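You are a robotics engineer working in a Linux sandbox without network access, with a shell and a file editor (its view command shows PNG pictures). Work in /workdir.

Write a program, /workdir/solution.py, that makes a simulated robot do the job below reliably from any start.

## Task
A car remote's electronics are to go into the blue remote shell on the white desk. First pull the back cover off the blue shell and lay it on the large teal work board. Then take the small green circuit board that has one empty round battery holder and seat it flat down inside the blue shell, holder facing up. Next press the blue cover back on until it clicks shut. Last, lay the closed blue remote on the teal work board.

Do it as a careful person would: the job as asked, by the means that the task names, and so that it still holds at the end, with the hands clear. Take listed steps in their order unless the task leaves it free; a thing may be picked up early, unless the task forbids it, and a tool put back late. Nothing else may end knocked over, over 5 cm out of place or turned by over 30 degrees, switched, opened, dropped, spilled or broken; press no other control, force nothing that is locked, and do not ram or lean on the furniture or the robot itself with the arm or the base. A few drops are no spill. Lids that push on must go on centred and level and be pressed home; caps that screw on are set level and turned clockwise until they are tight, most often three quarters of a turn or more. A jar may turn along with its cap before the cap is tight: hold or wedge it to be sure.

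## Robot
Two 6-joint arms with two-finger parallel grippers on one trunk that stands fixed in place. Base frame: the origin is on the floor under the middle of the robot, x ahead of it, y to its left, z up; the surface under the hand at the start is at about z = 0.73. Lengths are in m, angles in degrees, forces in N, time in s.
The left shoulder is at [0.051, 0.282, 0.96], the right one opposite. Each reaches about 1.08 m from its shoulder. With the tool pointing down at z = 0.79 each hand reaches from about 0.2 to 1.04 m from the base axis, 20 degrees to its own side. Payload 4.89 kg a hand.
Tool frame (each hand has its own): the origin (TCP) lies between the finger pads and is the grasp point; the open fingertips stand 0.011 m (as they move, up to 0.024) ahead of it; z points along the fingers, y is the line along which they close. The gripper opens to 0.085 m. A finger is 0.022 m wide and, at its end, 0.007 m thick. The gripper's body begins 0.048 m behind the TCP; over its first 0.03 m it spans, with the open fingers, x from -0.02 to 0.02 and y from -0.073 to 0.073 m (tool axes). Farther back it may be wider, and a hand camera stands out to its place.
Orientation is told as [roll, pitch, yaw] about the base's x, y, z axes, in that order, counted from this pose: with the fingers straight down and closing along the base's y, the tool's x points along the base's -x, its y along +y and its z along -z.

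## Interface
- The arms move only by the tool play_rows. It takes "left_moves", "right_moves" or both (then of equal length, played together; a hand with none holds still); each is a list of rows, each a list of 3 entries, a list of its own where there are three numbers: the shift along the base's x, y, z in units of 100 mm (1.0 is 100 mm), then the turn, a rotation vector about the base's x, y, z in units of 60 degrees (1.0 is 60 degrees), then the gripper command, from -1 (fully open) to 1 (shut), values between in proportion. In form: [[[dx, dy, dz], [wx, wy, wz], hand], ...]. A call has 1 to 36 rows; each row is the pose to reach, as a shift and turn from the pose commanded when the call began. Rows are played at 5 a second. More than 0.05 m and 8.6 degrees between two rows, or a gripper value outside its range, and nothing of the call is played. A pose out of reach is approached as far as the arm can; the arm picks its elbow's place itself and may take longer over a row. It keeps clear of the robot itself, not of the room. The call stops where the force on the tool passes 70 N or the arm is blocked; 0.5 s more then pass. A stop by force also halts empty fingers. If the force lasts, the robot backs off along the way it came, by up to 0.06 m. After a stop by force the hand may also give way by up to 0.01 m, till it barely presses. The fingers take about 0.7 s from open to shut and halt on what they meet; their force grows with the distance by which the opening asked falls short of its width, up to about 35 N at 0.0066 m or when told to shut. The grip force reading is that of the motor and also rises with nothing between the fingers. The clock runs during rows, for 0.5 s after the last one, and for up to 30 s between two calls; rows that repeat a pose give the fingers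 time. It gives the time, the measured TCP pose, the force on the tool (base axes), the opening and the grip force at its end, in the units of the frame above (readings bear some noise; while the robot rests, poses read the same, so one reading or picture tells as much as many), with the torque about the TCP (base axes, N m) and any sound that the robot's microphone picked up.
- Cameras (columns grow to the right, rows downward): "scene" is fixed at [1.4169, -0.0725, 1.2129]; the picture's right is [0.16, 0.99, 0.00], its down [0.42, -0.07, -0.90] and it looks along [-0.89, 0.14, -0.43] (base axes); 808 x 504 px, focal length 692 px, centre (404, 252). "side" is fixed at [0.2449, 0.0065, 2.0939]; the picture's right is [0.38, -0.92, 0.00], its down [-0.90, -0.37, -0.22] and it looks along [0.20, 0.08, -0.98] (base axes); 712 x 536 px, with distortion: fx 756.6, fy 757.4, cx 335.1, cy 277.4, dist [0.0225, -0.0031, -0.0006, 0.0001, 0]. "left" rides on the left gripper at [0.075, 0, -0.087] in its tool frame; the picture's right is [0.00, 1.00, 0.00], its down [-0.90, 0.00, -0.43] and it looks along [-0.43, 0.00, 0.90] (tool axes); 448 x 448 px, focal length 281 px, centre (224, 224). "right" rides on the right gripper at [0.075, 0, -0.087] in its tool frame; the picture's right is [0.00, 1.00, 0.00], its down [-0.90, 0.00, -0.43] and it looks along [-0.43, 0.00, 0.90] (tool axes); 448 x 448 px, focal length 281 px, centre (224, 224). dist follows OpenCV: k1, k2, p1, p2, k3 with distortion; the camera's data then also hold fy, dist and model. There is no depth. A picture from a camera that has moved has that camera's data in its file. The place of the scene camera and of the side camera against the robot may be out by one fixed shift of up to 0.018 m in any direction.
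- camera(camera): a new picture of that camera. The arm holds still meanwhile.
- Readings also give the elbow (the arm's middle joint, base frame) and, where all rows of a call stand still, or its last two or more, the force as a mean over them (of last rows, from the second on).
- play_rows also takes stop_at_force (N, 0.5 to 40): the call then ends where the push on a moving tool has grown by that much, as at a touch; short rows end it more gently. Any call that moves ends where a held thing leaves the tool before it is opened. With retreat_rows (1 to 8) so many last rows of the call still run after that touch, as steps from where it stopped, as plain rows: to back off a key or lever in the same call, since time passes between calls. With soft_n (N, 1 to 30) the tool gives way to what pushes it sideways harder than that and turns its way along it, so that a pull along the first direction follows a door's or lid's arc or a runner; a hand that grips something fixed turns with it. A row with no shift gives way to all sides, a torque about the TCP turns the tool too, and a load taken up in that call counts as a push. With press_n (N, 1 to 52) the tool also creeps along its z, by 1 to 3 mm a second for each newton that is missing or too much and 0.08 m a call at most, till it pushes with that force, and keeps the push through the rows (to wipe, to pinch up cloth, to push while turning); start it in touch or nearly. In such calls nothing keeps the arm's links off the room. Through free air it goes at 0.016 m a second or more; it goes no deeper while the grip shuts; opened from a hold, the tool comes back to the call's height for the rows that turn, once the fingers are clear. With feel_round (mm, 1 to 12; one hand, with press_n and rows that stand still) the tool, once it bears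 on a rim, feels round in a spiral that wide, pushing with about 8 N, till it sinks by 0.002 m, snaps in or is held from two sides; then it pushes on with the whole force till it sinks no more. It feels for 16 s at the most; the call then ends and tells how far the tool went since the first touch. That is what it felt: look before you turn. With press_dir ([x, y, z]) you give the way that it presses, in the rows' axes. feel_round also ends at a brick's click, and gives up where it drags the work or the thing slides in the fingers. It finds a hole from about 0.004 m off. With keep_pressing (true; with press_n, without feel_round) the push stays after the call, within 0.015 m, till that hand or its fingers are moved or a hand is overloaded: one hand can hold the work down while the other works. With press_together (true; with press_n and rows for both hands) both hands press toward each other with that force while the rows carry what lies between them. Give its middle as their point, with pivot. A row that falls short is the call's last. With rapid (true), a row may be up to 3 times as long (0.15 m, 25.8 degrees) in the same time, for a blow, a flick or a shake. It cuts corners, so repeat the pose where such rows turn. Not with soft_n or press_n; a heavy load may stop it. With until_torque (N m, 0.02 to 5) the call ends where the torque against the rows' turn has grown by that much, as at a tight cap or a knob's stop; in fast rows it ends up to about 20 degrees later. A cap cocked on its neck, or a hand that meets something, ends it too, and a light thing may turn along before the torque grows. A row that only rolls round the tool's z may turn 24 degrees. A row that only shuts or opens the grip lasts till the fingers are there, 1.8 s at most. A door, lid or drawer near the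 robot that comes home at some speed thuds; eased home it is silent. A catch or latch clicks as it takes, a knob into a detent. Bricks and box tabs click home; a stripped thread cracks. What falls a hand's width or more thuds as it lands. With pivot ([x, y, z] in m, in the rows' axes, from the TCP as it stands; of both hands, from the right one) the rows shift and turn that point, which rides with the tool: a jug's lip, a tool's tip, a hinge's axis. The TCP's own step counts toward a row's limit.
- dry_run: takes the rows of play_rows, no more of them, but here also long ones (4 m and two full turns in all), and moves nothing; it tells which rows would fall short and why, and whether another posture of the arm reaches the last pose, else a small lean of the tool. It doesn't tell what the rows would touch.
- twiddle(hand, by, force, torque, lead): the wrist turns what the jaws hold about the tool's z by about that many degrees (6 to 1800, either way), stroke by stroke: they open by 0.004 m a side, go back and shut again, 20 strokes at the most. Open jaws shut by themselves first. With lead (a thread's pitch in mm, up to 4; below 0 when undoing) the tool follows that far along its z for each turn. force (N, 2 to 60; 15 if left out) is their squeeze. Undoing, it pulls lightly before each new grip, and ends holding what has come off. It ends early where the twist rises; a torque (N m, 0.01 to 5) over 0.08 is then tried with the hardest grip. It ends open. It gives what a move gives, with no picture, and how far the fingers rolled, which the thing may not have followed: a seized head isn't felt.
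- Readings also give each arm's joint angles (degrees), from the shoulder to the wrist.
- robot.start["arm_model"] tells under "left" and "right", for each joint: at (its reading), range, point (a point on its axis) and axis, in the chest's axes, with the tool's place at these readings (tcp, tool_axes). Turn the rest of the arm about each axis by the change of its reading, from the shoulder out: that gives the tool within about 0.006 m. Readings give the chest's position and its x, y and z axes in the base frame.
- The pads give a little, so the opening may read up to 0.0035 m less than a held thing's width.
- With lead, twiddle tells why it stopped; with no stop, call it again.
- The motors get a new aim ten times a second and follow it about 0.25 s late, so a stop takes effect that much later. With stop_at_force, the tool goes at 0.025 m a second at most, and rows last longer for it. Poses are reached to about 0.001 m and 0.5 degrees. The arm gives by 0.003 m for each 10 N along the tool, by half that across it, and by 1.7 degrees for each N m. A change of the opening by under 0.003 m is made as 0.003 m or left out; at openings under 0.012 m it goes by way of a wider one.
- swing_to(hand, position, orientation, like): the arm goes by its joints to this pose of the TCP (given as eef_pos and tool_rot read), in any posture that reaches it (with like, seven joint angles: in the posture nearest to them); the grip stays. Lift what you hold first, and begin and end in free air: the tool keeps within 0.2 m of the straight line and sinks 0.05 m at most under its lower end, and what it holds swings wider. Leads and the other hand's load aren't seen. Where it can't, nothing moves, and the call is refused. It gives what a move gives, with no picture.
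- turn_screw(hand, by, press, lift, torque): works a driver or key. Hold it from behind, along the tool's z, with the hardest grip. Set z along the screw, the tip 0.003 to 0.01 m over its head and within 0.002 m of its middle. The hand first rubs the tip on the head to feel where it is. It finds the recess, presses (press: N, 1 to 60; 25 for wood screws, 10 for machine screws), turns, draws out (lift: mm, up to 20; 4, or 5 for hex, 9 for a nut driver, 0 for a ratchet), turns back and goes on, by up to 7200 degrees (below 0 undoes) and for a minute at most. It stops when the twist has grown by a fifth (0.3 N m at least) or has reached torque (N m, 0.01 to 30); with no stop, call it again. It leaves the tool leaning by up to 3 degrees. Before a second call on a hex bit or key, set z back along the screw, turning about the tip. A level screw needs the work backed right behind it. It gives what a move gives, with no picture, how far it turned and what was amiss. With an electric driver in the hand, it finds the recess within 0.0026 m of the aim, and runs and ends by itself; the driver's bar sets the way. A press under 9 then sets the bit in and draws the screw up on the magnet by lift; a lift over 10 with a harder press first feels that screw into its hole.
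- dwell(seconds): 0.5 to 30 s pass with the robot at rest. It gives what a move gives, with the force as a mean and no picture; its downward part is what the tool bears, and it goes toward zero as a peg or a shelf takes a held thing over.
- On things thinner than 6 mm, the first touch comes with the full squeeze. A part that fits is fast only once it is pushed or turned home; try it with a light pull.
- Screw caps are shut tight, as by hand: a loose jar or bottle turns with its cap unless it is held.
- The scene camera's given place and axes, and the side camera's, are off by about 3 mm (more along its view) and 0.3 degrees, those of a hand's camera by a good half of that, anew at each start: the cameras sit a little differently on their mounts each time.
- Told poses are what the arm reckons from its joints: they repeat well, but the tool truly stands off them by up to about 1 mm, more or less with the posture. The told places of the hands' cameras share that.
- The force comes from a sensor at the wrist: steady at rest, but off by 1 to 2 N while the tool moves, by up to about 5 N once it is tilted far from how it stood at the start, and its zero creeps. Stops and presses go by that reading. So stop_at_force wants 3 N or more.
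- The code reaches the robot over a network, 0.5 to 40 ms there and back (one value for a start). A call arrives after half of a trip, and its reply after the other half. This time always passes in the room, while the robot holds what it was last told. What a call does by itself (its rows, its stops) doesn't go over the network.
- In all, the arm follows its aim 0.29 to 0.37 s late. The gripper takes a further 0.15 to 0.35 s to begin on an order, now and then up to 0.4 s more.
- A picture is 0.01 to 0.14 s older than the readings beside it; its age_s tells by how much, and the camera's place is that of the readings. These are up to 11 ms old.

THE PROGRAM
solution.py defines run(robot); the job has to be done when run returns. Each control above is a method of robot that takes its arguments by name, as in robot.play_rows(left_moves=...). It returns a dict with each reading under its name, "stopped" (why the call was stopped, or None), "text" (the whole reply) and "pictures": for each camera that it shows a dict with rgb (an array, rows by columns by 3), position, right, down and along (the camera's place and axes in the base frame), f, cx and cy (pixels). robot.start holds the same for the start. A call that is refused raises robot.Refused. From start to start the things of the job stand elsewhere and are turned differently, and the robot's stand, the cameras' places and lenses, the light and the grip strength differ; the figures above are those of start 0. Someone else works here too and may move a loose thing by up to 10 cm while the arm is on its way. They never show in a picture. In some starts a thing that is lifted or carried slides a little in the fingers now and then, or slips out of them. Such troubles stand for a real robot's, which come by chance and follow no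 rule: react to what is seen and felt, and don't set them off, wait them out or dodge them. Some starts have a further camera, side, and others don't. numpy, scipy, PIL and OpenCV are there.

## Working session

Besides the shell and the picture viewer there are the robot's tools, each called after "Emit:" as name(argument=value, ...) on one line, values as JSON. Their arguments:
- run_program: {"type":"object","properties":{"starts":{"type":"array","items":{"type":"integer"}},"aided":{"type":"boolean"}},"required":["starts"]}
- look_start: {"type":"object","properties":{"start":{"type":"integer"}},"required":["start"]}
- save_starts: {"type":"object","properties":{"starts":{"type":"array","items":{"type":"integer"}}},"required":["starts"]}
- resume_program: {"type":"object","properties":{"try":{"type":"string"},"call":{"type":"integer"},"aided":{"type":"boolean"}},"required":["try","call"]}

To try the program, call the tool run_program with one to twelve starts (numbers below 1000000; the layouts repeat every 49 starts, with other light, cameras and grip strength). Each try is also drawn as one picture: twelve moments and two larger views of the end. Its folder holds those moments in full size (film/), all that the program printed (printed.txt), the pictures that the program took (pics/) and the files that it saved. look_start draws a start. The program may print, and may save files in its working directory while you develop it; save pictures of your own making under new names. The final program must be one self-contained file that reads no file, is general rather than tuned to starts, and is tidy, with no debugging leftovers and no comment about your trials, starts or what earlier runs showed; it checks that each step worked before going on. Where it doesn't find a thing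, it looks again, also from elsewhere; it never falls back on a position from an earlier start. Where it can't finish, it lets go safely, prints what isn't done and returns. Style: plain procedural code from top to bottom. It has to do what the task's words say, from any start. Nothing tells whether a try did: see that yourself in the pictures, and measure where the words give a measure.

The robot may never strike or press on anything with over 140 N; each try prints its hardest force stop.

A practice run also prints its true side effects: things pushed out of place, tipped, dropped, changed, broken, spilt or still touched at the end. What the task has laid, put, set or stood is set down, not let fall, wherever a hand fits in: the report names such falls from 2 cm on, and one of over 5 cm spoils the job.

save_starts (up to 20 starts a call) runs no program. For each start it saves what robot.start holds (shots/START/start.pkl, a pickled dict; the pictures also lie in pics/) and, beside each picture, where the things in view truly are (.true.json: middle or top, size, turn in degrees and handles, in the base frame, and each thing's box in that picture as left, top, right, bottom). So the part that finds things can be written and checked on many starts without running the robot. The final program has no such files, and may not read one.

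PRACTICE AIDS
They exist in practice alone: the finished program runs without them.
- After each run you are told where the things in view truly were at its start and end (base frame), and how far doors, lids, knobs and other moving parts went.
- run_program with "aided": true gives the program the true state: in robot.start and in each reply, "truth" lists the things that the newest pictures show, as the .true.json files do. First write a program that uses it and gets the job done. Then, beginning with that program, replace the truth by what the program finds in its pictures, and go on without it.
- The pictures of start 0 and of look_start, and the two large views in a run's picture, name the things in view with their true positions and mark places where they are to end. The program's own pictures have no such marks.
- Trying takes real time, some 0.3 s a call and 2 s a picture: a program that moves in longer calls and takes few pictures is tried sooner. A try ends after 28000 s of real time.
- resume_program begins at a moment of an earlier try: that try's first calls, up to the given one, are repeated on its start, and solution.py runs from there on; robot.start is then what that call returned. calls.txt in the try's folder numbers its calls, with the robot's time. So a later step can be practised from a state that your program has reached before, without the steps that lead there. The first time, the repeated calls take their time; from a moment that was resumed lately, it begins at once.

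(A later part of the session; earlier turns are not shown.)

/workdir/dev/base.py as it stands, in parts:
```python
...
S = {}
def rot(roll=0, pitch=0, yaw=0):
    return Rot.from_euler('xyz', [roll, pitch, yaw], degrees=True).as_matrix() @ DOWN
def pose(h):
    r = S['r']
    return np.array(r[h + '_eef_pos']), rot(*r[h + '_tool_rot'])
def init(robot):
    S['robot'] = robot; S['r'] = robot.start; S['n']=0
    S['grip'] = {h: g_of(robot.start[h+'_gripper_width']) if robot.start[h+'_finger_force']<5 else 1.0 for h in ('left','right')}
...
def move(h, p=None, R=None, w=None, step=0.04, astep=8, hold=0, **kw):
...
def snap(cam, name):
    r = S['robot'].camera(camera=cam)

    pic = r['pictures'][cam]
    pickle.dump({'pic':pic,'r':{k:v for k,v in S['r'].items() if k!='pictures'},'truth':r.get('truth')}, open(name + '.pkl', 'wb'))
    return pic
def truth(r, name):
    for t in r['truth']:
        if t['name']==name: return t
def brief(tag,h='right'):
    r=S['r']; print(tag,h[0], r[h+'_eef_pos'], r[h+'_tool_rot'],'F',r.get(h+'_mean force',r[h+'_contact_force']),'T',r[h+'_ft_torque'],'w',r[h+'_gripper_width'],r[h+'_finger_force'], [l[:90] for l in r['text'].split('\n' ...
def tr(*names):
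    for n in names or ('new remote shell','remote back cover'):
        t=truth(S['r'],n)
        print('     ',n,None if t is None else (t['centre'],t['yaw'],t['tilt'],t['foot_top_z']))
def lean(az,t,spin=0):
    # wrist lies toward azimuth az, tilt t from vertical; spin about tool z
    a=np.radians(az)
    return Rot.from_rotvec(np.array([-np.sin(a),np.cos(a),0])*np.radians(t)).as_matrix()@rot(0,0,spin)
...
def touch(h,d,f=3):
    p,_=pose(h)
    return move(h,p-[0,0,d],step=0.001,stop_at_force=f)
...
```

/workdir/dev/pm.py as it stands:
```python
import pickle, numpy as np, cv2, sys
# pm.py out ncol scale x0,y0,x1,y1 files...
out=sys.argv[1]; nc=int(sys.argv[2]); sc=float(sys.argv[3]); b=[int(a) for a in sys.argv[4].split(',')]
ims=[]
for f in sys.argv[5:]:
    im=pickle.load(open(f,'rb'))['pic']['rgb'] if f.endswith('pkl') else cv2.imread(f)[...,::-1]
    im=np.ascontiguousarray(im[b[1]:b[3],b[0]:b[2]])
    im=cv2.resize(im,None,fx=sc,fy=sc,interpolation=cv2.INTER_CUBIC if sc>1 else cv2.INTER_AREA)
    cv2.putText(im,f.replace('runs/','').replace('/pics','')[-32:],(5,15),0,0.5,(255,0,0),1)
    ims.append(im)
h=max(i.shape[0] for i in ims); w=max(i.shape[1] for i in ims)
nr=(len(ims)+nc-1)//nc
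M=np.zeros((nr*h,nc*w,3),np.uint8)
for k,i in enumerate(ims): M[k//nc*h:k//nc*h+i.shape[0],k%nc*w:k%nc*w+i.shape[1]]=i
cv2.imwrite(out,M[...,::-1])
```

View /workdir/dev/v.png

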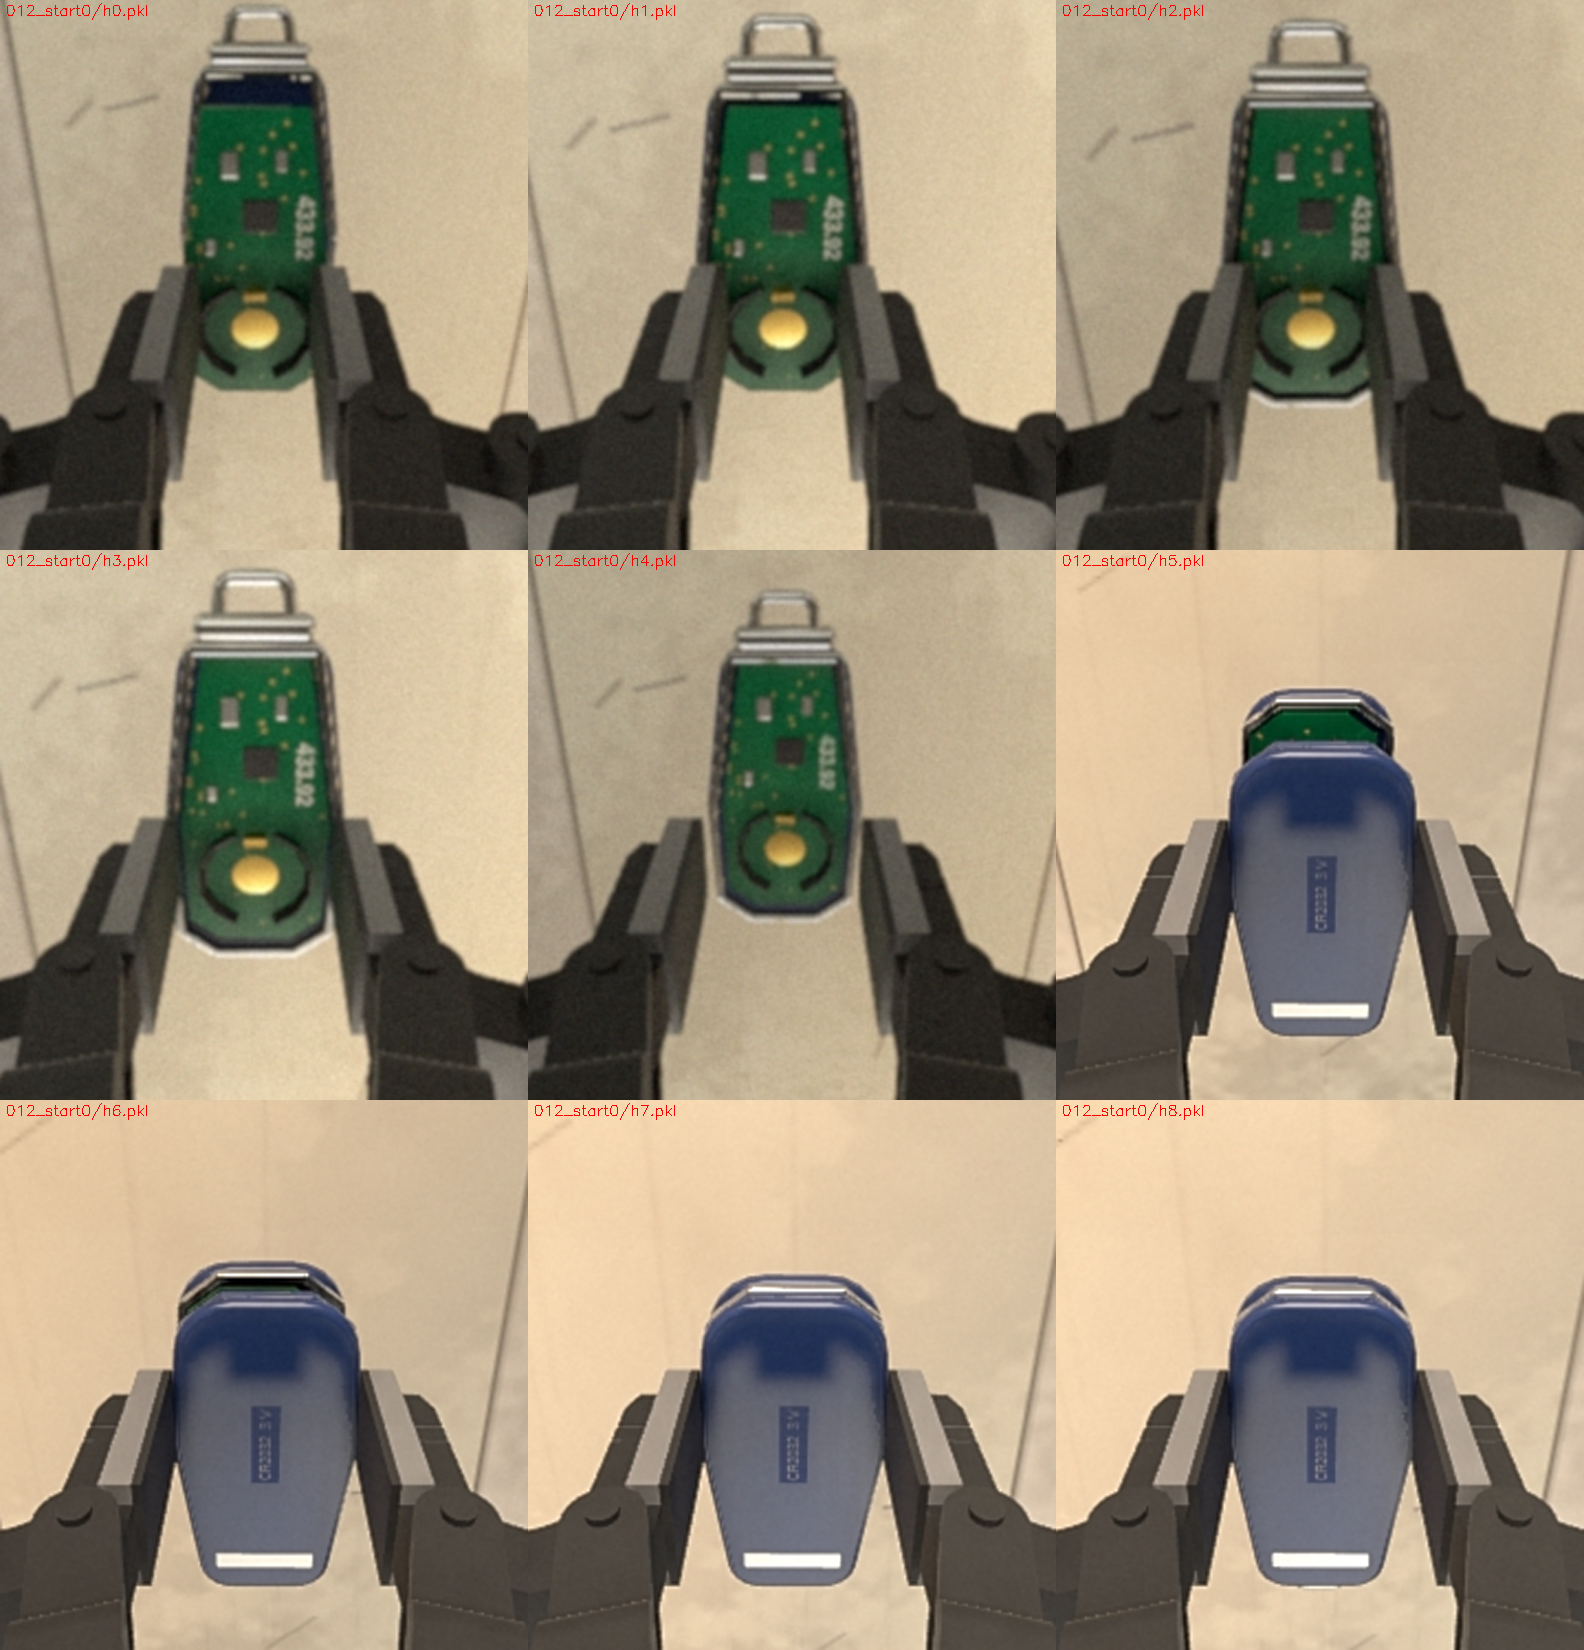

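```bash
cd /workdir; sed -n 60,70p runs/012_start0/calls.txt; cat dev/base.py > solution.py; cat >> solution.py <<'E'
def run(robot):
    init(robot); S['grip']['left']=1.0
    L='left'
    for dx,dy in [(0.004,0),(0.003,0),(0,0.003),(0.002,0),(0,0.002),(0.0012,0),(0,0.0012),(0,0)]:
        t=truth(S['r'],"blue remote's front shell")['top']
        tgt=[t[0]-0.011+dx,t[1]+dy,0.770]
        move(L,tgt,rot(0,0,-1),hold=2);move(L,tgt,rot(0,0,-1),hold=2); print('=====',dx,dy); tr("remote back cover"); print(t)
        touch(L,0.012); brief('cover touch',L); tr()
        move(L,hold=14,press_n=40); brief('press',L); tr()
        heard='heard' in S['r']['text']
        S['r']=robot.play_rows(left_moves=[[[0,0,0.03*k],[0,0,0],1] for k in range(1,10)]); brief('up',L); tr()
        if heard: break
E
```

```text
60 100.0 s play_rows
61 101.8 s play_rows
62 103.6 s play_rows
63 105.7 s play_rows
64 106.7 s play_rows
65 109.5 s play_rows
66 109.5 s camera
67 110.7 s play_rows
68 110.7 s camera
69 113.1 s play_rows
70 113.1 s camera
```

Emit:
resume_program(try="012_start0", call=66, aided=true)

```text
start 0: the program ran to its end; ended at 120 s after 5 calls; force stops 0; side effects: new shell/cap is still touched; picture: runs/013_start0/film.png
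truly, at the start (base frame, m): new remote shell middle [0.587, -0.09, 0.735], turned -180.0 degrees; work board middle [0.619, 0.252, 0.736], turned -112.0 degrees; grey remote's circuit board middle [0.697, -0.081, 0.732], turned 37.0 degrees; blue remote's front shell top [0.58, -0.09, 0.736], turned -180.0 degrees; small plastic bag middle [0.563, 0.215, 0.744]; small plastic bag middle [0.558, 0.298, 0.744]; open plastic bag middle [0.55, 0.405, 0.789]; bag of spare parts middle [0.75, 0.378, 0.772]; signal tester button middle [0.686, -0.275, 0.755], slid to -0.0 (shut 0.0, open 0.002); coin cell middle [0.542, -0.315, 0.736], turned -90.0 degrees; signal tester middle [0.68, -0.275, 0.741], turned -90.0 degrees; coin cell middle [0.539, -0.345, 0.736], turned -90.0 degrees; cell tester button middle [0.671, -0.365, 0.755], slid to -0.0 (shut 0.0, open 0.002); cell tray middle [0.54, -0.345, 0.733], turned 90.0 degrees; plastic job tag middle [0.682, -0.18, 0.731], turned -94.0 degrees; remote back cover middle [0.58, -0.09, 0.742], turned -180.0 degrees
truly, at the end (base frame, m): new remote shell middle [0.588, -0.09, 0.735], turned 178.0 degrees; work board middle [0.619, 0.252, 0.736], turned -112.0 degrees; grey remote's circuit board middle [0.581, -0.091, 0.738], turned 178.0 degrees; blue remote's front shell top [0.581, -0.09, 0.736], turned 178.0 degrees; remote back cover middle [0.583, -0.089, 0.75], turned 178.0 degrees; plastic job tag middle [0.682, -0.18, 0.731], turned -94.0 degrees; plastic job tag middle [0.729, -0.168, 0.731], turned -87.0 degrees; signal tester button middle [0.686, -0.275, 0.755], slid to -0.0 (shut 0.0, open 0.002); cell tester button middle [0.671, -0.365, 0.755], slid to -0.0 (shut 0.0, open 0.002); coin cell middle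 [0.542, -0.315, 0.736], turned -90.0 degrees; signal tester middle [0.68, -0.275, 0.741], turned -90.0 degrees; coin cell middle [0.539, -0.345, 0.736], turned -90.0 degrees; cell tester middle [0.665, -0.365, 0.742], turned -90.0 degrees; cell tray middle [0.54, -0.345, 0.733], turned 90.0 degrees; coin cell middle [0.542, -0.375, 0.736], turned -90.0 degrees; remote shell middle [0.607, -0.469, 0.741], turned 176.0 degrees
truly, parts that move: signal tester button slides from 0 (shut) to 2 (open) mm: -0 at the start, -0 to -0 on the way, -0 at the end; cell tester button slides from 0 (shut) to 2 (open) mm: -0 at the start, -0 to -0 on the way, -0 at the end; grey remote cell clip slides from 0 (shut) to 3 (open) mm: -0 at the start, -0 to 0.2 on the way, -0 at the end
===== 0.004 0
      remote back cover ([0.584, -0.089, 0.749], 178.0, 0, [0.745, 0.753])
[0.58, -0.089, 0.736]
cover touch l [0.5731, -0.0888, 0.7633] [-0.1, -0.1, -1.0] F [-0.3, 1.0, 0.9] T [-0.12, -0.02, 0.02] w 0.0396 34.9 ['stopped in row 10 (left hand): the force on the tool changed by as much as was asked; the ']
      new remote shell ([0.587, -0.089, 0.735], 180.0, 0, [0.73, 0.739])
      remote back cover ([0.584, -0.089, 0.742], 178.0, 0, [0.739, 0.746])
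press l [0.5742, -0.09, 0.7593] [-0.3, -0.5, -1.0] F [-5.81, 6.04, 34.32] T [-0.12, -0.01, 0.03] w 0.0396 33.3 ['heard: click, click']
      new remote shell ([0.588, -0.09, 0.734], 180.0, 0, [0.73, 0.738])
      remote back cover ([0.585, -0.09, 0.741], 178.0, 0, [0.738, 0.745])
up l [0.5726, -0.0887, 0.7678] [0.1, 0.3, -1.0] F [-0.3, 0.4, -0.7] T [-0.04, -0.04, 0.01] w 0.0396 33.8 ['heard: click, click']
      new remote shell ([0.588, -0.09, 0.735], 178.0, 0, [0.73, 0.739])
      remote back cover ([0.583, -0.089, 0.75], 178.0, 1, [0.746, 0.754])
```

```bash
cd /workdir; d=$(ls -d runs/* | tail -1); cut -c1-180 $d/printed.txt | head -90
```

```text
===== 0.004 0
      remote back cover ([0.584, -0.089, 0.749], 178.0, 0, [0.745, 0.753])
[0.58, -0.089, 0.736]
cover touch l [0.5731, -0.0888, 0.7633] [-0.1, -0.1, -1.0] F [-0.3, 1.0, 0.9] T [-0.12, -0.02, 0.02] w 0.0396 34.9 ['stopped in row 10 (left hand): the force on the tool changed by
      new remote shell ([0.587, -0.089, 0.735], 180.0, 0, [0.73, 0.739])
      remote back cover ([0.584, -0.089, 0.742], 178.0, 0, [0.739, 0.746])
press l [0.5742, -0.09, 0.7593] [-0.3, -0.5, -1.0] F [-5.81, 6.04, 34.32] T [-0.12, -0.01, 0.03] w 0.0396 33.3 ['heard: click, click']
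      new remote shell ([0.588, -0.09, 0.734], 180.0, 0, [0.73, 0.738])
      remote back cover ([0.585, -0.09, 0.741], 178.0, 0, [0.738, 0.745])
up l [0.5726, -0.0887, 0.7678] [0.1, 0.3, -1.0] F [-0.3, 0.4, -0.7] T [-0.04, -0.04, 0.01] w 0.0396 33.8 ['heard: click, click']
      new remote shell ([0.588, -0.09, 0.735], 178.0, 0, [0.73, 0.739])
      remote back cover ([0.583, -0.089, 0.75], 178.0, 1, [0.746, 0.754])
```

```bash
cd /workdir; cat dev/base.py > solution.py; cat >> solution.py <<'E'
def run(robot):
    init(robot); S['grip']['left']=1.0
    L='left'
    for dx,dy in [(0.003,0),(0,0.003),(0.002,0),(0,0.002),(0.0012,0),(0,0.0012),(0,0)]:
        t=truth(S['r'],"blue remote's front shell")['top']
        for i in range(2):
            c=truth(S['r'],"remote back cover")['centre']; p,_=pose(L)
            move(L,[p[0]+t[0]+dx-c[0],p[1]+t[1]+dy-c[1],0.770],rot(0,0,0),hold=2)
        print('=====',dx,dy); tr("remote back cover"); print(t)
        touch(L,0.012); brief('cover touch',L); tr()
        for f in (20,26,32,38):
            move(L,hold=8,press_n=f); brief('press',L)
            heard='snap' in S['r']['text']
            if heard: break
        tr()
        S['r']=robot.play_rows(left_moves=[[[0,0,0.03*k],[0,0,0],1] for k in range(1,10)]); brief('up',L); tr()
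        if heard: break
    move(L,[0.57,0.0,0.93],rot(0,0,-55),hold=2)
    R=lean(-55,100,-55)
    move('right',[0.66,-0.15,0.90],lean(-55,60,-55),w=0.085)
    move('right',[0.60,-0.05,0.84],lean(-55,75,-55),hold=2); snap('right','h0')
    move(L,[0.57,0.0,0.95],rot(0,-50,-55),hold=2); snap('right','h1')
    for t in S['r']['truth']: print(t)
E
```

```text
(no output)
```

Emit:
resume_program(try="012_start0", call=66, aided=true)

```text
start 0: the program ran to its end; ended at 242 s after 62 calls; force stops 0; side effects: new shell/cap tipped; new shell is still touched; new shell/cap is still touched; picture: runs/014_start0/film.png
truly, at the start (base frame, m): new remote shell middle [0.587, -0.09, 0.735], turned -180.0 degrees; work board middle [0.619, 0.252, 0.736], turned -112.0 degrees; grey remote's circuit board middle [0.697, -0.081, 0.732], turned 37.0 degrees; blue remote's front shell top [0.58, -0.09, 0.736], turned -180.0 degrees; small plastic bag middle [0.563, 0.215, 0.744]; small plastic bag middle [0.558, 0.298, 0.744]; open plastic bag middle [0.55, 0.405, 0.789]; bag of spare parts middle [0.75, 0.378, 0.772]; signal tester button middle [0.686, -0.275, 0.755], slid to -0.0 (shut 0.0, open 0.002); coin cell middle [0.542, -0.315, 0.736], turned -90.0 degrees; signal tester middle [0.68, -0.275, 0.741], turned -90.0 degrees; coin cell middle [0.539, -0.345, 0.736], turned -90.0 degrees; cell tester button middle [0.671, -0.365, 0.755], slid to -0.0 (shut 0.0, open 0.002); cell tray middle [0.54, -0.345, 0.733], turned 90.0 degrees; plastic job tag middle [0.682, -0.18, 0.731], turned -94.0 degrees; remote back cover middle [0.58, -0.09, 0.742], turned -180.0 degrees
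truly, at the end (base frame, m): new remote shell middle [0.585, -0.02, 0.946], turned 124.0 degrees; work board middle [0.619, 0.252, 0.736], turned -112.0 degrees; grey remote's circuit board middle [0.581, -0.016, 0.943], turned 124.0 degrees; blue remote's front shell top [0.582, -0.016, 0.941], turned 124.0 degrees; remote back cover middle [0.581, -0.014, 0.948], turned 124.0 degrees; blue remote open button middle [0.583, -0.018, 0.937], slid to -0.0 (shut 0.0, open 0.001); blue remote lock button middle [0.577, -0.009, 0.925], slid to -0.0 (shut 0.0, open 0.001); plastic job tag middle [0.682, -0.18, 0.731], turned -94.0 degrees; plastic job tag middle [0.729, -0.168, 0.731], turned -87.0 degrees; signal tester button middle [0.686, -0.275, 0.755], slid to -0.0 (shut 0.0, open 0.002); signal tester middle [0.68, -0.275, 0.741], turned -90.0 degrees; small plastic bag middle [0.563, 0.215, 0.744]; coin cell middle [0.542, -0.315, 0.736], turned -90.0 degrees; coin cell middle [0.539, -0.345, 0.736], turned -90.0 degrees; cell tray middle [0.54, -0.345, 0.733], turned 90.0 degrees; cell tester button middle [0.671, -0.365, 0.755], slid to -0.0 (shut 0.0, open 0.002)
truly, parts that move: signal tester button slides from 0 (shut) to 2 (open) mm: -0 at the start, -0 to -0 on the way, -0 at the end; cell tester button slides from 0 (shut) to 2 (open) mm: -0 at the start, -0 to -0 on the way, -0 at the end; blue remote open button slides from 0 (shut) to 1 (open) mm: -0 at the start, -0 to -0 on the way, -0 at the end; blue remote lock button slides from 0 (shut) to 1 (open) mm: -0 at the start, -0 to -0 on the way, -0 at the end
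, 0.02, 0.0] w 0.0396 34.7 []
      new remote shell ([0.566, -0.082, 0.743], 180.0, 0, [0.739, 0.748])
      remote back cover ([0.563, -0.082, 0.751], 180.0, 1, [0.747, 0.755])
{'name': 'new remote shell', 'centre': [0.585, -0.02, 0.946], 'size': [0.09, 0.04, 0.008], 'yaw': 124.0, 'tilt': 50, 'foot_top_z': [0.908, 0.983]}
{'name': 'work board', 'centre': [0.619, 0.252, 0.736], 'size': [0.46, 0.35, 0.012], 'yaw': -112.0, 'tilt': 0, 'foot_top_z': [0.73, 0.742]}
{'name': "grey remote's circuit board", 'centre': [0.581, -0.016, 0.943], 'size': [0.068, 0.032, 0.004], 'yaw': 124.0, 'tilt': 50, 'foot_top_z': [0.916, 0.97]}
{'name': "blue remote's front shell", 'top': [0.582, -0.016, 0.941], 'size': [0.071, 0.034], 'yaw': 124.0}
{'name': 'remote back cover', 'centre': [0.581, -0.014, 0.948], 'size': [0.076, 0.04, 0.007], 'yaw': 124.0, 'tilt': 50, 'foot_top_z': [0.917, 0.979]}
{'name': 'plastic job tag', 'centre': [0.682, -0.18, 0.731], 'size': [0.07, 0.04, 0.002], 'yaw': -94.0, 'tilt': 0, 'foot_top_z': [0.73, 0.732]}
{'name': 'plastic job tag', 'centre': [0.729, -0.168, 0.731], 'size': [0.07, 0.04, 0.002], 'yaw': -87.0, 'tilt': 0, 'foot_top_z': [0.73, 0.732]}
{'name': 'signal tester button', 'centre': [0.686, -0.275, 0.755], 'moves': 'slides', 'axis': [0.0, 0.0, -1.0], 'now': -0.0, 'shut_open': [0.0, 0.002]}
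{'name': 'signal tester', 'centre': [0.68, -0.275, 0.741], 'size': [0.07, 0.115, 0.022], 'yaw': -90.0, 'tilt': 0, 'foot_top_z': [0.73, 0.752]}
{'name': 'small plastic bag', 'centre': [0.563, 0.215, 0.744], 'corners': [[0.513, 0.247, 0.743], [0.518, 0.177, 0.743], [0.617, 0.184, 0.746], [0.612, 0.253, 0.745]], 'top_z': 0.747}
{'name': 'coin cell', 'centre': [0.542, -0.315, 0.736], 'size': [0.02, 0.02, 0.003], 'yaw': -90.0, 'tilt': 0, 'foot_top_z': [0.734, 0.737]}
{'name': 'coin cell', 'centre': [0.539, -0.345, 0.736], 'size': [0.02, 0.02, 0.003], 'yaw': -90.0, 'tilt': 0, 'foot_top_z': [0.734, 0.737]}
{'name': 'cell tray', 'centre': [0.54, -0.345, 0.733], 'size': [0.1, 0.055, 0.007], 'yaw': 90.0, 'tilt': 0, 'foot_top_z': [0.73, 0.737]}
{'name': 'cell tester button', 'centre': [0.671, -0.365, 0.755], 'moves': 'slides', 'axis': [0.0, 0.0, -1.0], 'now': -0.0, 'shut_open': [0.0, 0.002]}
{'name': 'cell tester', 'centre': [0.665, -0.365, 0.742], 'size': [0.06, 0.115, 0.024], 'yaw': -90.0, 'tilt': 0, 'foot_top_z': [0.73, 0.754]}
{'name': 'coin cell', 'centre': [0.542, -0.375, 0.736], 'size': [0.02, 0.02, 0.003], 'yaw': -90.0, 'tilt': 0, 'foot_top_z': [0.734, 0.737]}
```

```bash
cd /workdir; d=$(ls -d runs/* | tail -1); cut -c1-180 $d/printed.txt | head -70;  python3 dev/pm.py dev/v.png 2 1.6 0,0,448,448 $d/h?.pkl
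```

```text
===== 0.003 0
      remote back cover ([0.583, -0.09, 0.749], 179.0, 0, [0.745, 0.753])
[0.58, -0.089, 0.736]
cover touch l [0.5727, -0.0898, 0.7633] [-0.1, -0.1, 0.0] F [0.5, 1.0, 0.7] T [-0.13, 0.08, 0.01] w 0.0396 34.9 ['stopped in row 10 (left hand): the force on the tool changed by as
      new remote shell ([0.587, -0.089, 0.735], 180.0, 0, [0.73, 0.739])
      remote back cover ([0.583, -0.089, 0.742], 179.0, 0, [0.739, 0.746])
press l [0.5729, -0.0903, 0.7624] [0.1, -0.1, 0.0] F [-3.87, 3.66, 17.76] T [-0.01, -0.09, 0.02] w 0.0396 34.2 ['heard: click, click']
press l [0.5731, -0.0904, 0.7623] [0.0, -0.2, 0.0] F [-4.11, 2.5, 25.22] T [-0.03, -0.09, 0.02] w 0.0396 34.3 []
press l [0.5739, -0.0908, 0.7624] [-0.1, -0.4, 0.0] F [-5.27, 3.49, 31.37] T [0.05, -0.12, 0.02] w 0.0396 34.3 []
press l [0.5749, -0.0908, 0.7567] [-0.1, -0.5, 0.0] F [-4.73, 4.27, 34.92] T [0.02, -0.03, 0.05] w 0.0396 34.4 []
      new remote shell ([0.588, -0.09, 0.734], 179.0, 0, [0.73, 0.738])
      remote back cover ([0.585, -0.09, 0.741], 179.0, 0, [0.738, 0.745])
up l [0.5726, -0.0895, 0.7661] [0.1, 0.3, 0.0] F [0.0, 0.7, -1.1] T [-0.09, 0.0, 0.0] w 0.0396 33.6 []
      new remote shell ([0.586, -0.089, 0.743], 179.0, 1, [0.738, 0.748])
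      remote back cover ([0.583, -0.089, 0.751], 179.0, 1, [0.747, 0.754])
===== 0 0.003
      remote back cover ([0.579, -0.086, 0.755], 179.0, 0, [0.751, 0.758])
[0.579, -0.089, 0.745]
cover touch l [0.5688, -0.0865, 0.7577] [0.0, -0.2, 0.0] F [0.0, 0.6, 0.0] T [-0.06, -0.01, 0.02] w 0.0396 34.1 []
      new remote shell ([0.582, -0.086, 0.735], 179.0, 0, [0.731, 0.739])
      remote back cover ([0.579, -0.086, 0.742], 179.0, 0, [0.739, 0.746])
press l [0.5691, -0.087, 0.7571] [0.0, -0.4, 0.0] F [-4.42, 3.79, 17.39] T [0.07, 0.01, 0.03] w 0.0396 33.8 ['heard: click, click']
press l [0.5695, -0.0871, 0.757] [-0.1, -0.4, 0.0] F [-4.57, 2.54, 24.98] T [0.07, -0.03, 0.02] w 0.0396 34.3 []
press l [0.5698, -0.0874, 0.7567] [-0.1, -0.4, 0.0] F [-5.62, 3.31, 31.05] T [0.13, 0.02, 0.04] w 0.0396 33.7 []
press l [0.5702, -0.0876, 0.7567] [-0.1, -0.5, 0.0] F [-5.31, 3.92, 36.75] T [0.12, -0.01, 0.04] w 0.0396 34.5 []
      new remote shell ([0.584, -0.087, 0.734], 179.0, 0, [0.73, 0.738])
      remote back cover ([0.581, -0.087, 0.741], 179.0, 0, [0.738, 0.745])
up l [0.5687, -0.0863, 0.766] [0.0, 0.1, 0.0] F [0.0, 0.3, -0.6] T [-0.04, 0.01, 0.0] w 0.0396 34.2 []
      new remote shell ([0.582, -0.086, 0.743], 179.0, 1, [0.739, 0.748])
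      remote back cover ([0.579, -0.086, 0.751], 179.0, 1, [0.747, 0.754])
===== 0.002 0
      remote back cover ([0.577, -0.086, 0.755], 179.0, 1, [0.751, 0.758])
[0.575, -0.086, 0.745]
cover touch l [0.5667, -0.0867, 0.7577] [0.0, 0.1, 0.0] F [-0.9, 0.3, 0.1] T [-0.03, -0.13, 0.02] w 0.0396 33.7 []
      new remote shell ([0.58, -0.087, 0.735], 179.0, 1, [0.73, 0.739])
      remote back cover ([0.577, -0.087, 0.742], 179.0, 1, [0.738, 0.746])
press l [0.5668, -0.087, 0.7567] [-0.1, -0.3, 0.0] F [-4.07, 2.87, 17.54] T [0.07, 0.13, 0.03] w 0.0396 33.6 ['heard: click, click']
press l [0.5671, -0.087, 0.7566] [-0.1, -0.5, 0.0] F [-4.82, 2.16, 24.8] T [0.18, 0.17, 0.05] w 0.0396 34.2 []
press l [0.5678, -0.0873, 0.7567] [-0.1, -0.5, 0.0] F [-5.08, 2.64, 31.15] T [0.18, 0.06, 0.05] w 0.0396 34.5 []
press l [0.5684, -0.0879, 0.7566] [-0.1, -0.7, 0.0] F [-5.75, 3.48, 36.85] T [0.23, 0.09, 0.04] w 0.0396 34.6 []
      new remote shell ([0.582, -0.087, 0.734], 179.0, 0, [0.73, 0.738])
      remote back cover ([0.579, -0.087, 0.741], 179.0, 0, [0.738, 0.745])
up l [0.567, -0.0863, 0.7658] [0.0, -0.1, 0.0] F [0.1, 0.6, -1.4] T [-0.06, 0.02, 0.01] w 0.0396 33.4 []
      new remote shell ([0.58, -0.086, 0.743], 179.0, 0, [0.738, 0.747])
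      remote back cover ([0.577, -0.086, 0.75], 179.0, 0, [0.747, 0.754])
===== 0 0.002
      remote back cover ([0.573, -0.084, 0.755], 179.0, 0, [0.752, 0.759])
[0.573, -0.086, 0.744]
cover touch l [0.5631, -0.0846, 0.7589] [0.0, -0.2, 0.0] F [-0.4, 0.5, 0.3] T [-0.06, -0.05, 0.01] w 0.0396 33.8 []
      new remote shell ([0.576, -0.084, 0.736], 179.0, 0, [0.731, 0.74])
      remote back cover ([0.573, -0.084, 0.743], 179.0, 0, [0.74, 0.747])
press l [0.5637, -0.0852, 0.7568] [0.0, -0.1, 0.0] F [-3.88, 3.84, 17.01] T [0.03, -0.04, 0.03] w 0.0396 34.1 ['heard: click, click']
press l [0.564, -0.0853, 0.7567] [-0.1, -0.1, 0.0] F [-4.67, 2.82, 24.85] T [0.03, 0.03, 0.03] w 0.0396 33.8 []
press l [0.5641, -0.0853, 0.7567] [-0.1, -0.3, 0.0] F [-5.06, 3.48, 30.74] T [0.1, 0.02, 0.03] w 0.0396 34.1 []
press l [0.5644, -0.0857, 0.7567] [-0.1, -0.4, 0.0] F [-5.23, 4.4, 37.16] T [0.11, 0.03, 0.03] w 0.0396 34.2 []
      new remote shell ([0.578, -0.085, 0.734], 179.0, 0, [0.73, 0.738])
      remote back cover ([0.575, -0.085, 0.741], 179.0, 0, [0.738, 0.745])
up l [0.5627, -0.0844, 0.7649] [0.1, 0.3, 0.0] F [-0.2, 0.3, -1.0] T [-0.03, -0.03, 0.01] w 0.0396 34.4 []
      new remote shell ([0.576, -0.084, 0.742], 179.0, 1, [0.738, 0.747])
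      remote back cover ([0.573, -0.084, 0.75], 179.0, 1, [0.746, 0.753])
===== 0.0012 0
      remote back cover ([0.57, -0.084, 0.754], 179.0, 0, [0.75, 0.757])
[0.569, -0.084, 0.744]
cover touch l [0.559, -0.0842, 0.7578] [0.0, -0.2, 0.0] F [-0.6, 1.1, -0.2] T [-0.14, -0.06, 0.02] w 0.0396 33.7 []
      new remote shell ([0.572, -0.084, 0.735], 179.0, 0, [0.731, 0.739])
      remote back cover ([0.569, -0.084, 0.743], 179.0, 0, [0.739, 0.746])
press l [0.5594, -0.0845, 0.7569] [-0.1, -0.3, 0.0] F [-4.83, 4.42, 17.42] T [-0.01, 0.01, 0.04] w 0.0396 34.6 ['heard: click, click']
press l [0.56, -0.085, 0.7568] [0.0, -0.5, 0.0] F [-6.41, 5.57, 25.08] T [0.05, 0.04, 0.04] w 0.0396 33.8 []
press l [0.5604, -0.0855, 0.7567] [-0.1, -0.6, 0.0] F [-5.73, 6.06, 30.77] T [0.11, 0.04, 0.04] w 0.0396 34.0 []
press l [0.561, -0.0859, 0.7565] [-0.1, -0.8, 0.0] F [-5.41, 4.8, 36.81] T [0.08, 0.02, 0.04] w 0.0396 34.6 []
```

View /workdir/dev/v.png

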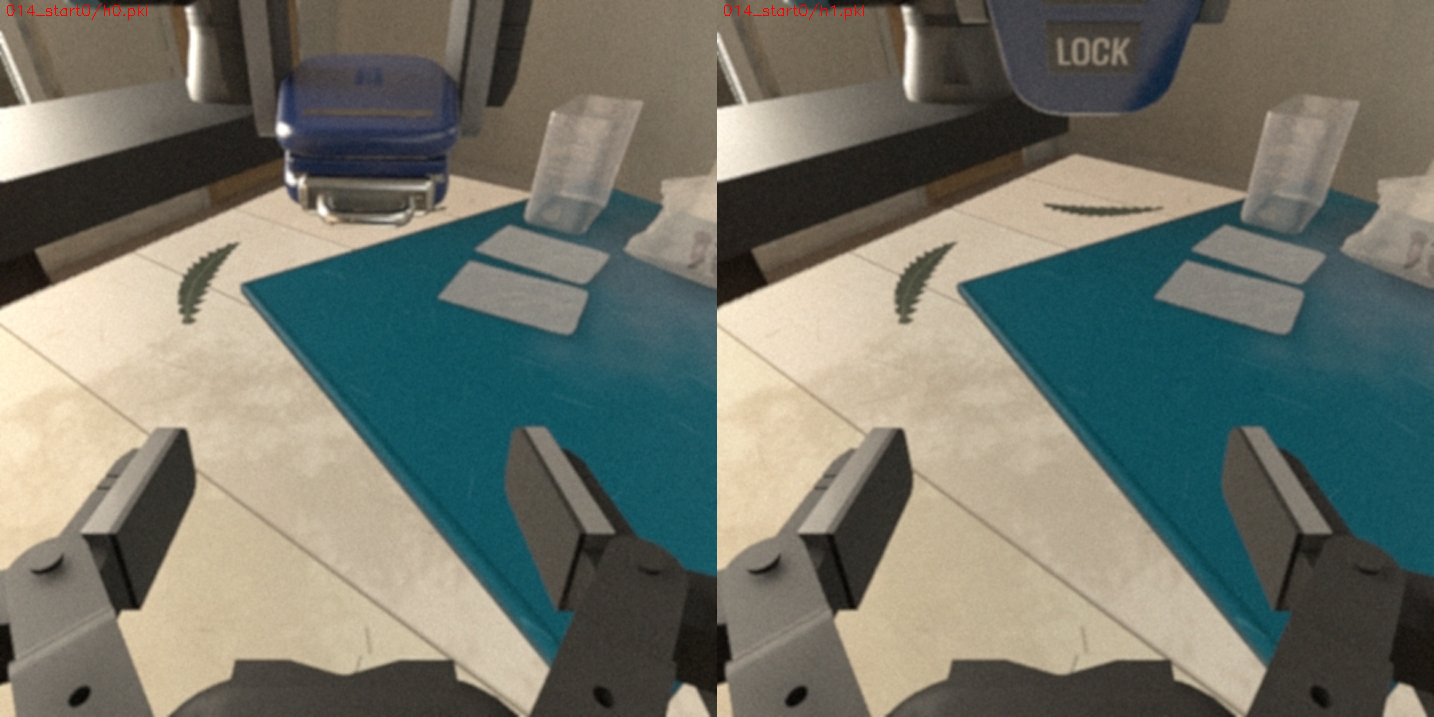

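```bash
cd /workdir; ls; ls dev runs; cat dev/base.py; cat dev/ortho.py; cat dev/pm.py
```

```text
dev
pics
runs
shots
solution.py
start0
dev:
base.py
kin.py
m_right.png
m_side.png
mont.py
ortho.py
pm.py
summ.py
v.png
v2.png

runs:
004_start0
005_start0
006_start0
007_start0
008_start0
009_start0
010_start0
011_start0
012_start0
013_start0
014_start0
import numpy as np, cv2, pickle
from scipy.spatial.transform import Rotation as Rot
DOWN = np.diag([-1.0, 1.0, -1.0])
S = {}
def rot(roll=0, pitch=0, yaw=0):
    return Rot.from_euler('xyz', [roll, pitch, yaw], degrees=True).as_matrix() @ DOWN
def pose(h):
    r = S['r']
    return np.array(r[h + '_eef_pos']), rot(*r[h + '_tool_rot'])
def init(robot):
    S['robot'] = robot; S['r'] = robot.start; S['n']=0
    S['grip'] = {h: g_of(robot.start[h+'_gripper_width']) if robot.start[h+'_finger_force']<5 else 1.0 for h in ('left','right')}
def g_of(w): return float(np.clip(1 - 2 * w / 0.085, -1, 1))
def show(tag=''):
    r=S['r']
    print(tag, 't=%.1f'%r['time_s'], 'stopped=',r['stopped'])
    for h in ('left','right'):
        print('   ',h, r[h+'_eef_pos'], r[h+'_tool_rot'], 'F',r[h+'_contact_force'],'T',r[h+'_ft_torque'],'w',r[h+'_gripper_width'],r[h+'_finger_force'])
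    for l in r['text'].split('\n'):
        if not l.startswith(('left_','right_','chest','time_s')): print('    |',l)
def move(h, p=None, R=None, w=None, step=0.04, astep=8, hold=0, **kw):
    p0, R0 = pose(h)
    d = np.zeros(3) if p is None else np.array(p) - p0
    rv = np.zeros(3) if R is None else Rot.from_matrix(R @ R0.T).as_rotvec(degrees=True)
    if w is not None: S['grip'][h] = g_of(w)
    n = int(max(1, np.ceil(np.linalg.norm(d) / step), np.ceil(np.linalg.norm(rv) / astep)))
    assert n + hold <= 36, n
    rows = [[(d * k / n * 10).tolist(), (rv * k / n / 60).tolist(), S['grip'][h]] for k in list(range(1, n + 1)) + [n] * hold]
    S['r'] = S['robot'].play_rows(**{h + '_moves': rows}, **kw)
    return S['r']
def snap(cam, name):
    r = S['robot'].camera(camera=cam)

    pic = r['pictures'][cam]
    pickle.dump({'pic':pic,'r':{k:v for k,v in S['r'].items() if k!='pictures'},'truth':r.get('truth')}, open(name + '.pkl', 'wb'))
    return pic
def truth(r, name):
    for t in r['truth']:
        if t['name']==name: return t
def brief(tag,h='right'):
    r=S['r']; print(tag,h[0], r[h+'_eef_pos'], r[h+'_tool_rot'],'F',r.get(h+'_mean force',r[h+'_contact_force']),'T',r[h+'_ft_torque'],'w',r[h+'_gripper_width'],r[h+'_finger_force'], [l[:90] for l in r['text'].split('\n') if not l.startswith(('left','right','chest','time_s'))])
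def tr(*names):
    for n in names or ('new remote shell','remote back cover'):
        t=truth(S['r'],n)
        print('     ',n,None if t is None else (t['centre'],t['yaw'],t['tilt'],t['foot_top_z']))
def lean(az,t,spin=0):
    # wrist lies toward azimuth az, tilt t from vertical; spin about tool z
    a=np.radians(az)
    return Rot.from_rotvec(np.array([-np.sin(a),np.cos(a),0])*np.radians(t)).as_matrix()@rot(0,0,spin)
def dry(h,p,R):
    p0,R0=pose(h); d=np.array(p)-p0; rv=Rot.from_matrix(R@R0.T).as_rotvec(degrees=True)
    n=12
    return S['robot'].dry_run(**{h+'_moves':[[(d*k/n*10).tolist(),(rv*k/n/60).tolist(),S['grip'][h]] for k in range(1,n+1)]})
def tipoff(w): return np.interp(w,[0,0.02,0.032,0.04,0.05,0.06,0.085],[0.0239,0.0241,0.0233,0.0223,0.0205,0.0187,0.0108])
def touch(h,d,f=3):
    p,_=pose(h)
    return move(h,p-[0,0,d],step=0.001,stop_at_force=f)
PCB="grey remote's circuit board"
import pickle, numpy as np, cv2
def project(pic,P):
    d=np.asarray(P,float)-pic['position']
    z=d@pic['along']
    return np.stack([pic['cx']+pic['f']*(d@pic['right'])/z, pic['cy']+pic['f']*(d@pic['down'])/z],-1)
def ortho(pic,c,z,yaw=0,L=0.11,W=0.06,res=0.0001,grid=True):
    u=(np.arange(int(L/res))-L/res/2)*res; v=-(np.arange(int(W/res))-W/res/2)*res
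    U,V=np.meshgrid(u,v); a=np.radians(yaw)
    P=np.stack([c[0]+U*np.cos(a)-V*np.sin(a),c[1]+U*np.sin(a)+V*np.cos(a),np.full_like(U,z)],-1)
    m=project(pic,P).astype(np.float32)-0.5
    im=cv2.remap(np.ascontiguousarray(pic['rgb']),m[...,0],m[...,1],cv2.INTER_CUBIC)
    if grid:
        st=int(round(0.005/res))
        for i in range(im.shape[1]//2%st,im.shape[1],st):
            for j in range(im.shape[0]//2%st,im.shape[0],st):
                cv2.circle(im,(i,j),2 if (i==im.shape[1]//2 or j==im.shape[0]//2) else 1,(255,0,0),-1)
    return im
def load(f): return pickle.load(open(f,'rb'))['pic']
import pickle, numpy as np, cv2, sys
# pm.py out ncol scale x0,y0,x1,y1 files...
out=sys.argv[1]; nc=int(sys.argv[2]); sc=float(sys.argv[3]); b=[int(a) for a in sys.argv[4].split(',')]
ims=[]
for f in sys.argv[5:]:
    im=pickle.load(open(f,'rb'))['pic']['rgb'] if f.endswith('pkl') else cv2.imread(f)[...,::-1]
    im=np.ascontiguousarray(im[b[1]:b[3],b[0]:b[2]])
    im=cv2.resize(im,None,fx=sc,fy=sc,interpolation=cv2.INTER_CUBIC if sc>1 else cv2.INTER_AREA)
    cv2.putText(im,f.replace('runs/','').replace('/pics','')[-32:],(5,15),0,0.5,(255,0,0),1)
    ims.append(im)
h=max(i.shape[0] for i in ims); w=max(i.shape[1] for i in ims)
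nr=(len(ims)+nc-1)//nc
M=np.zeros((nr*h,nc*w,3),np.uint8)
for k,i in enumerate(ims): M[k//nc*h:k//nc*h+i.shape[0],k%nc*w:k%nc*w+i.shape[1]]=i
cv2.imwrite(out,M[...,::-1])
```

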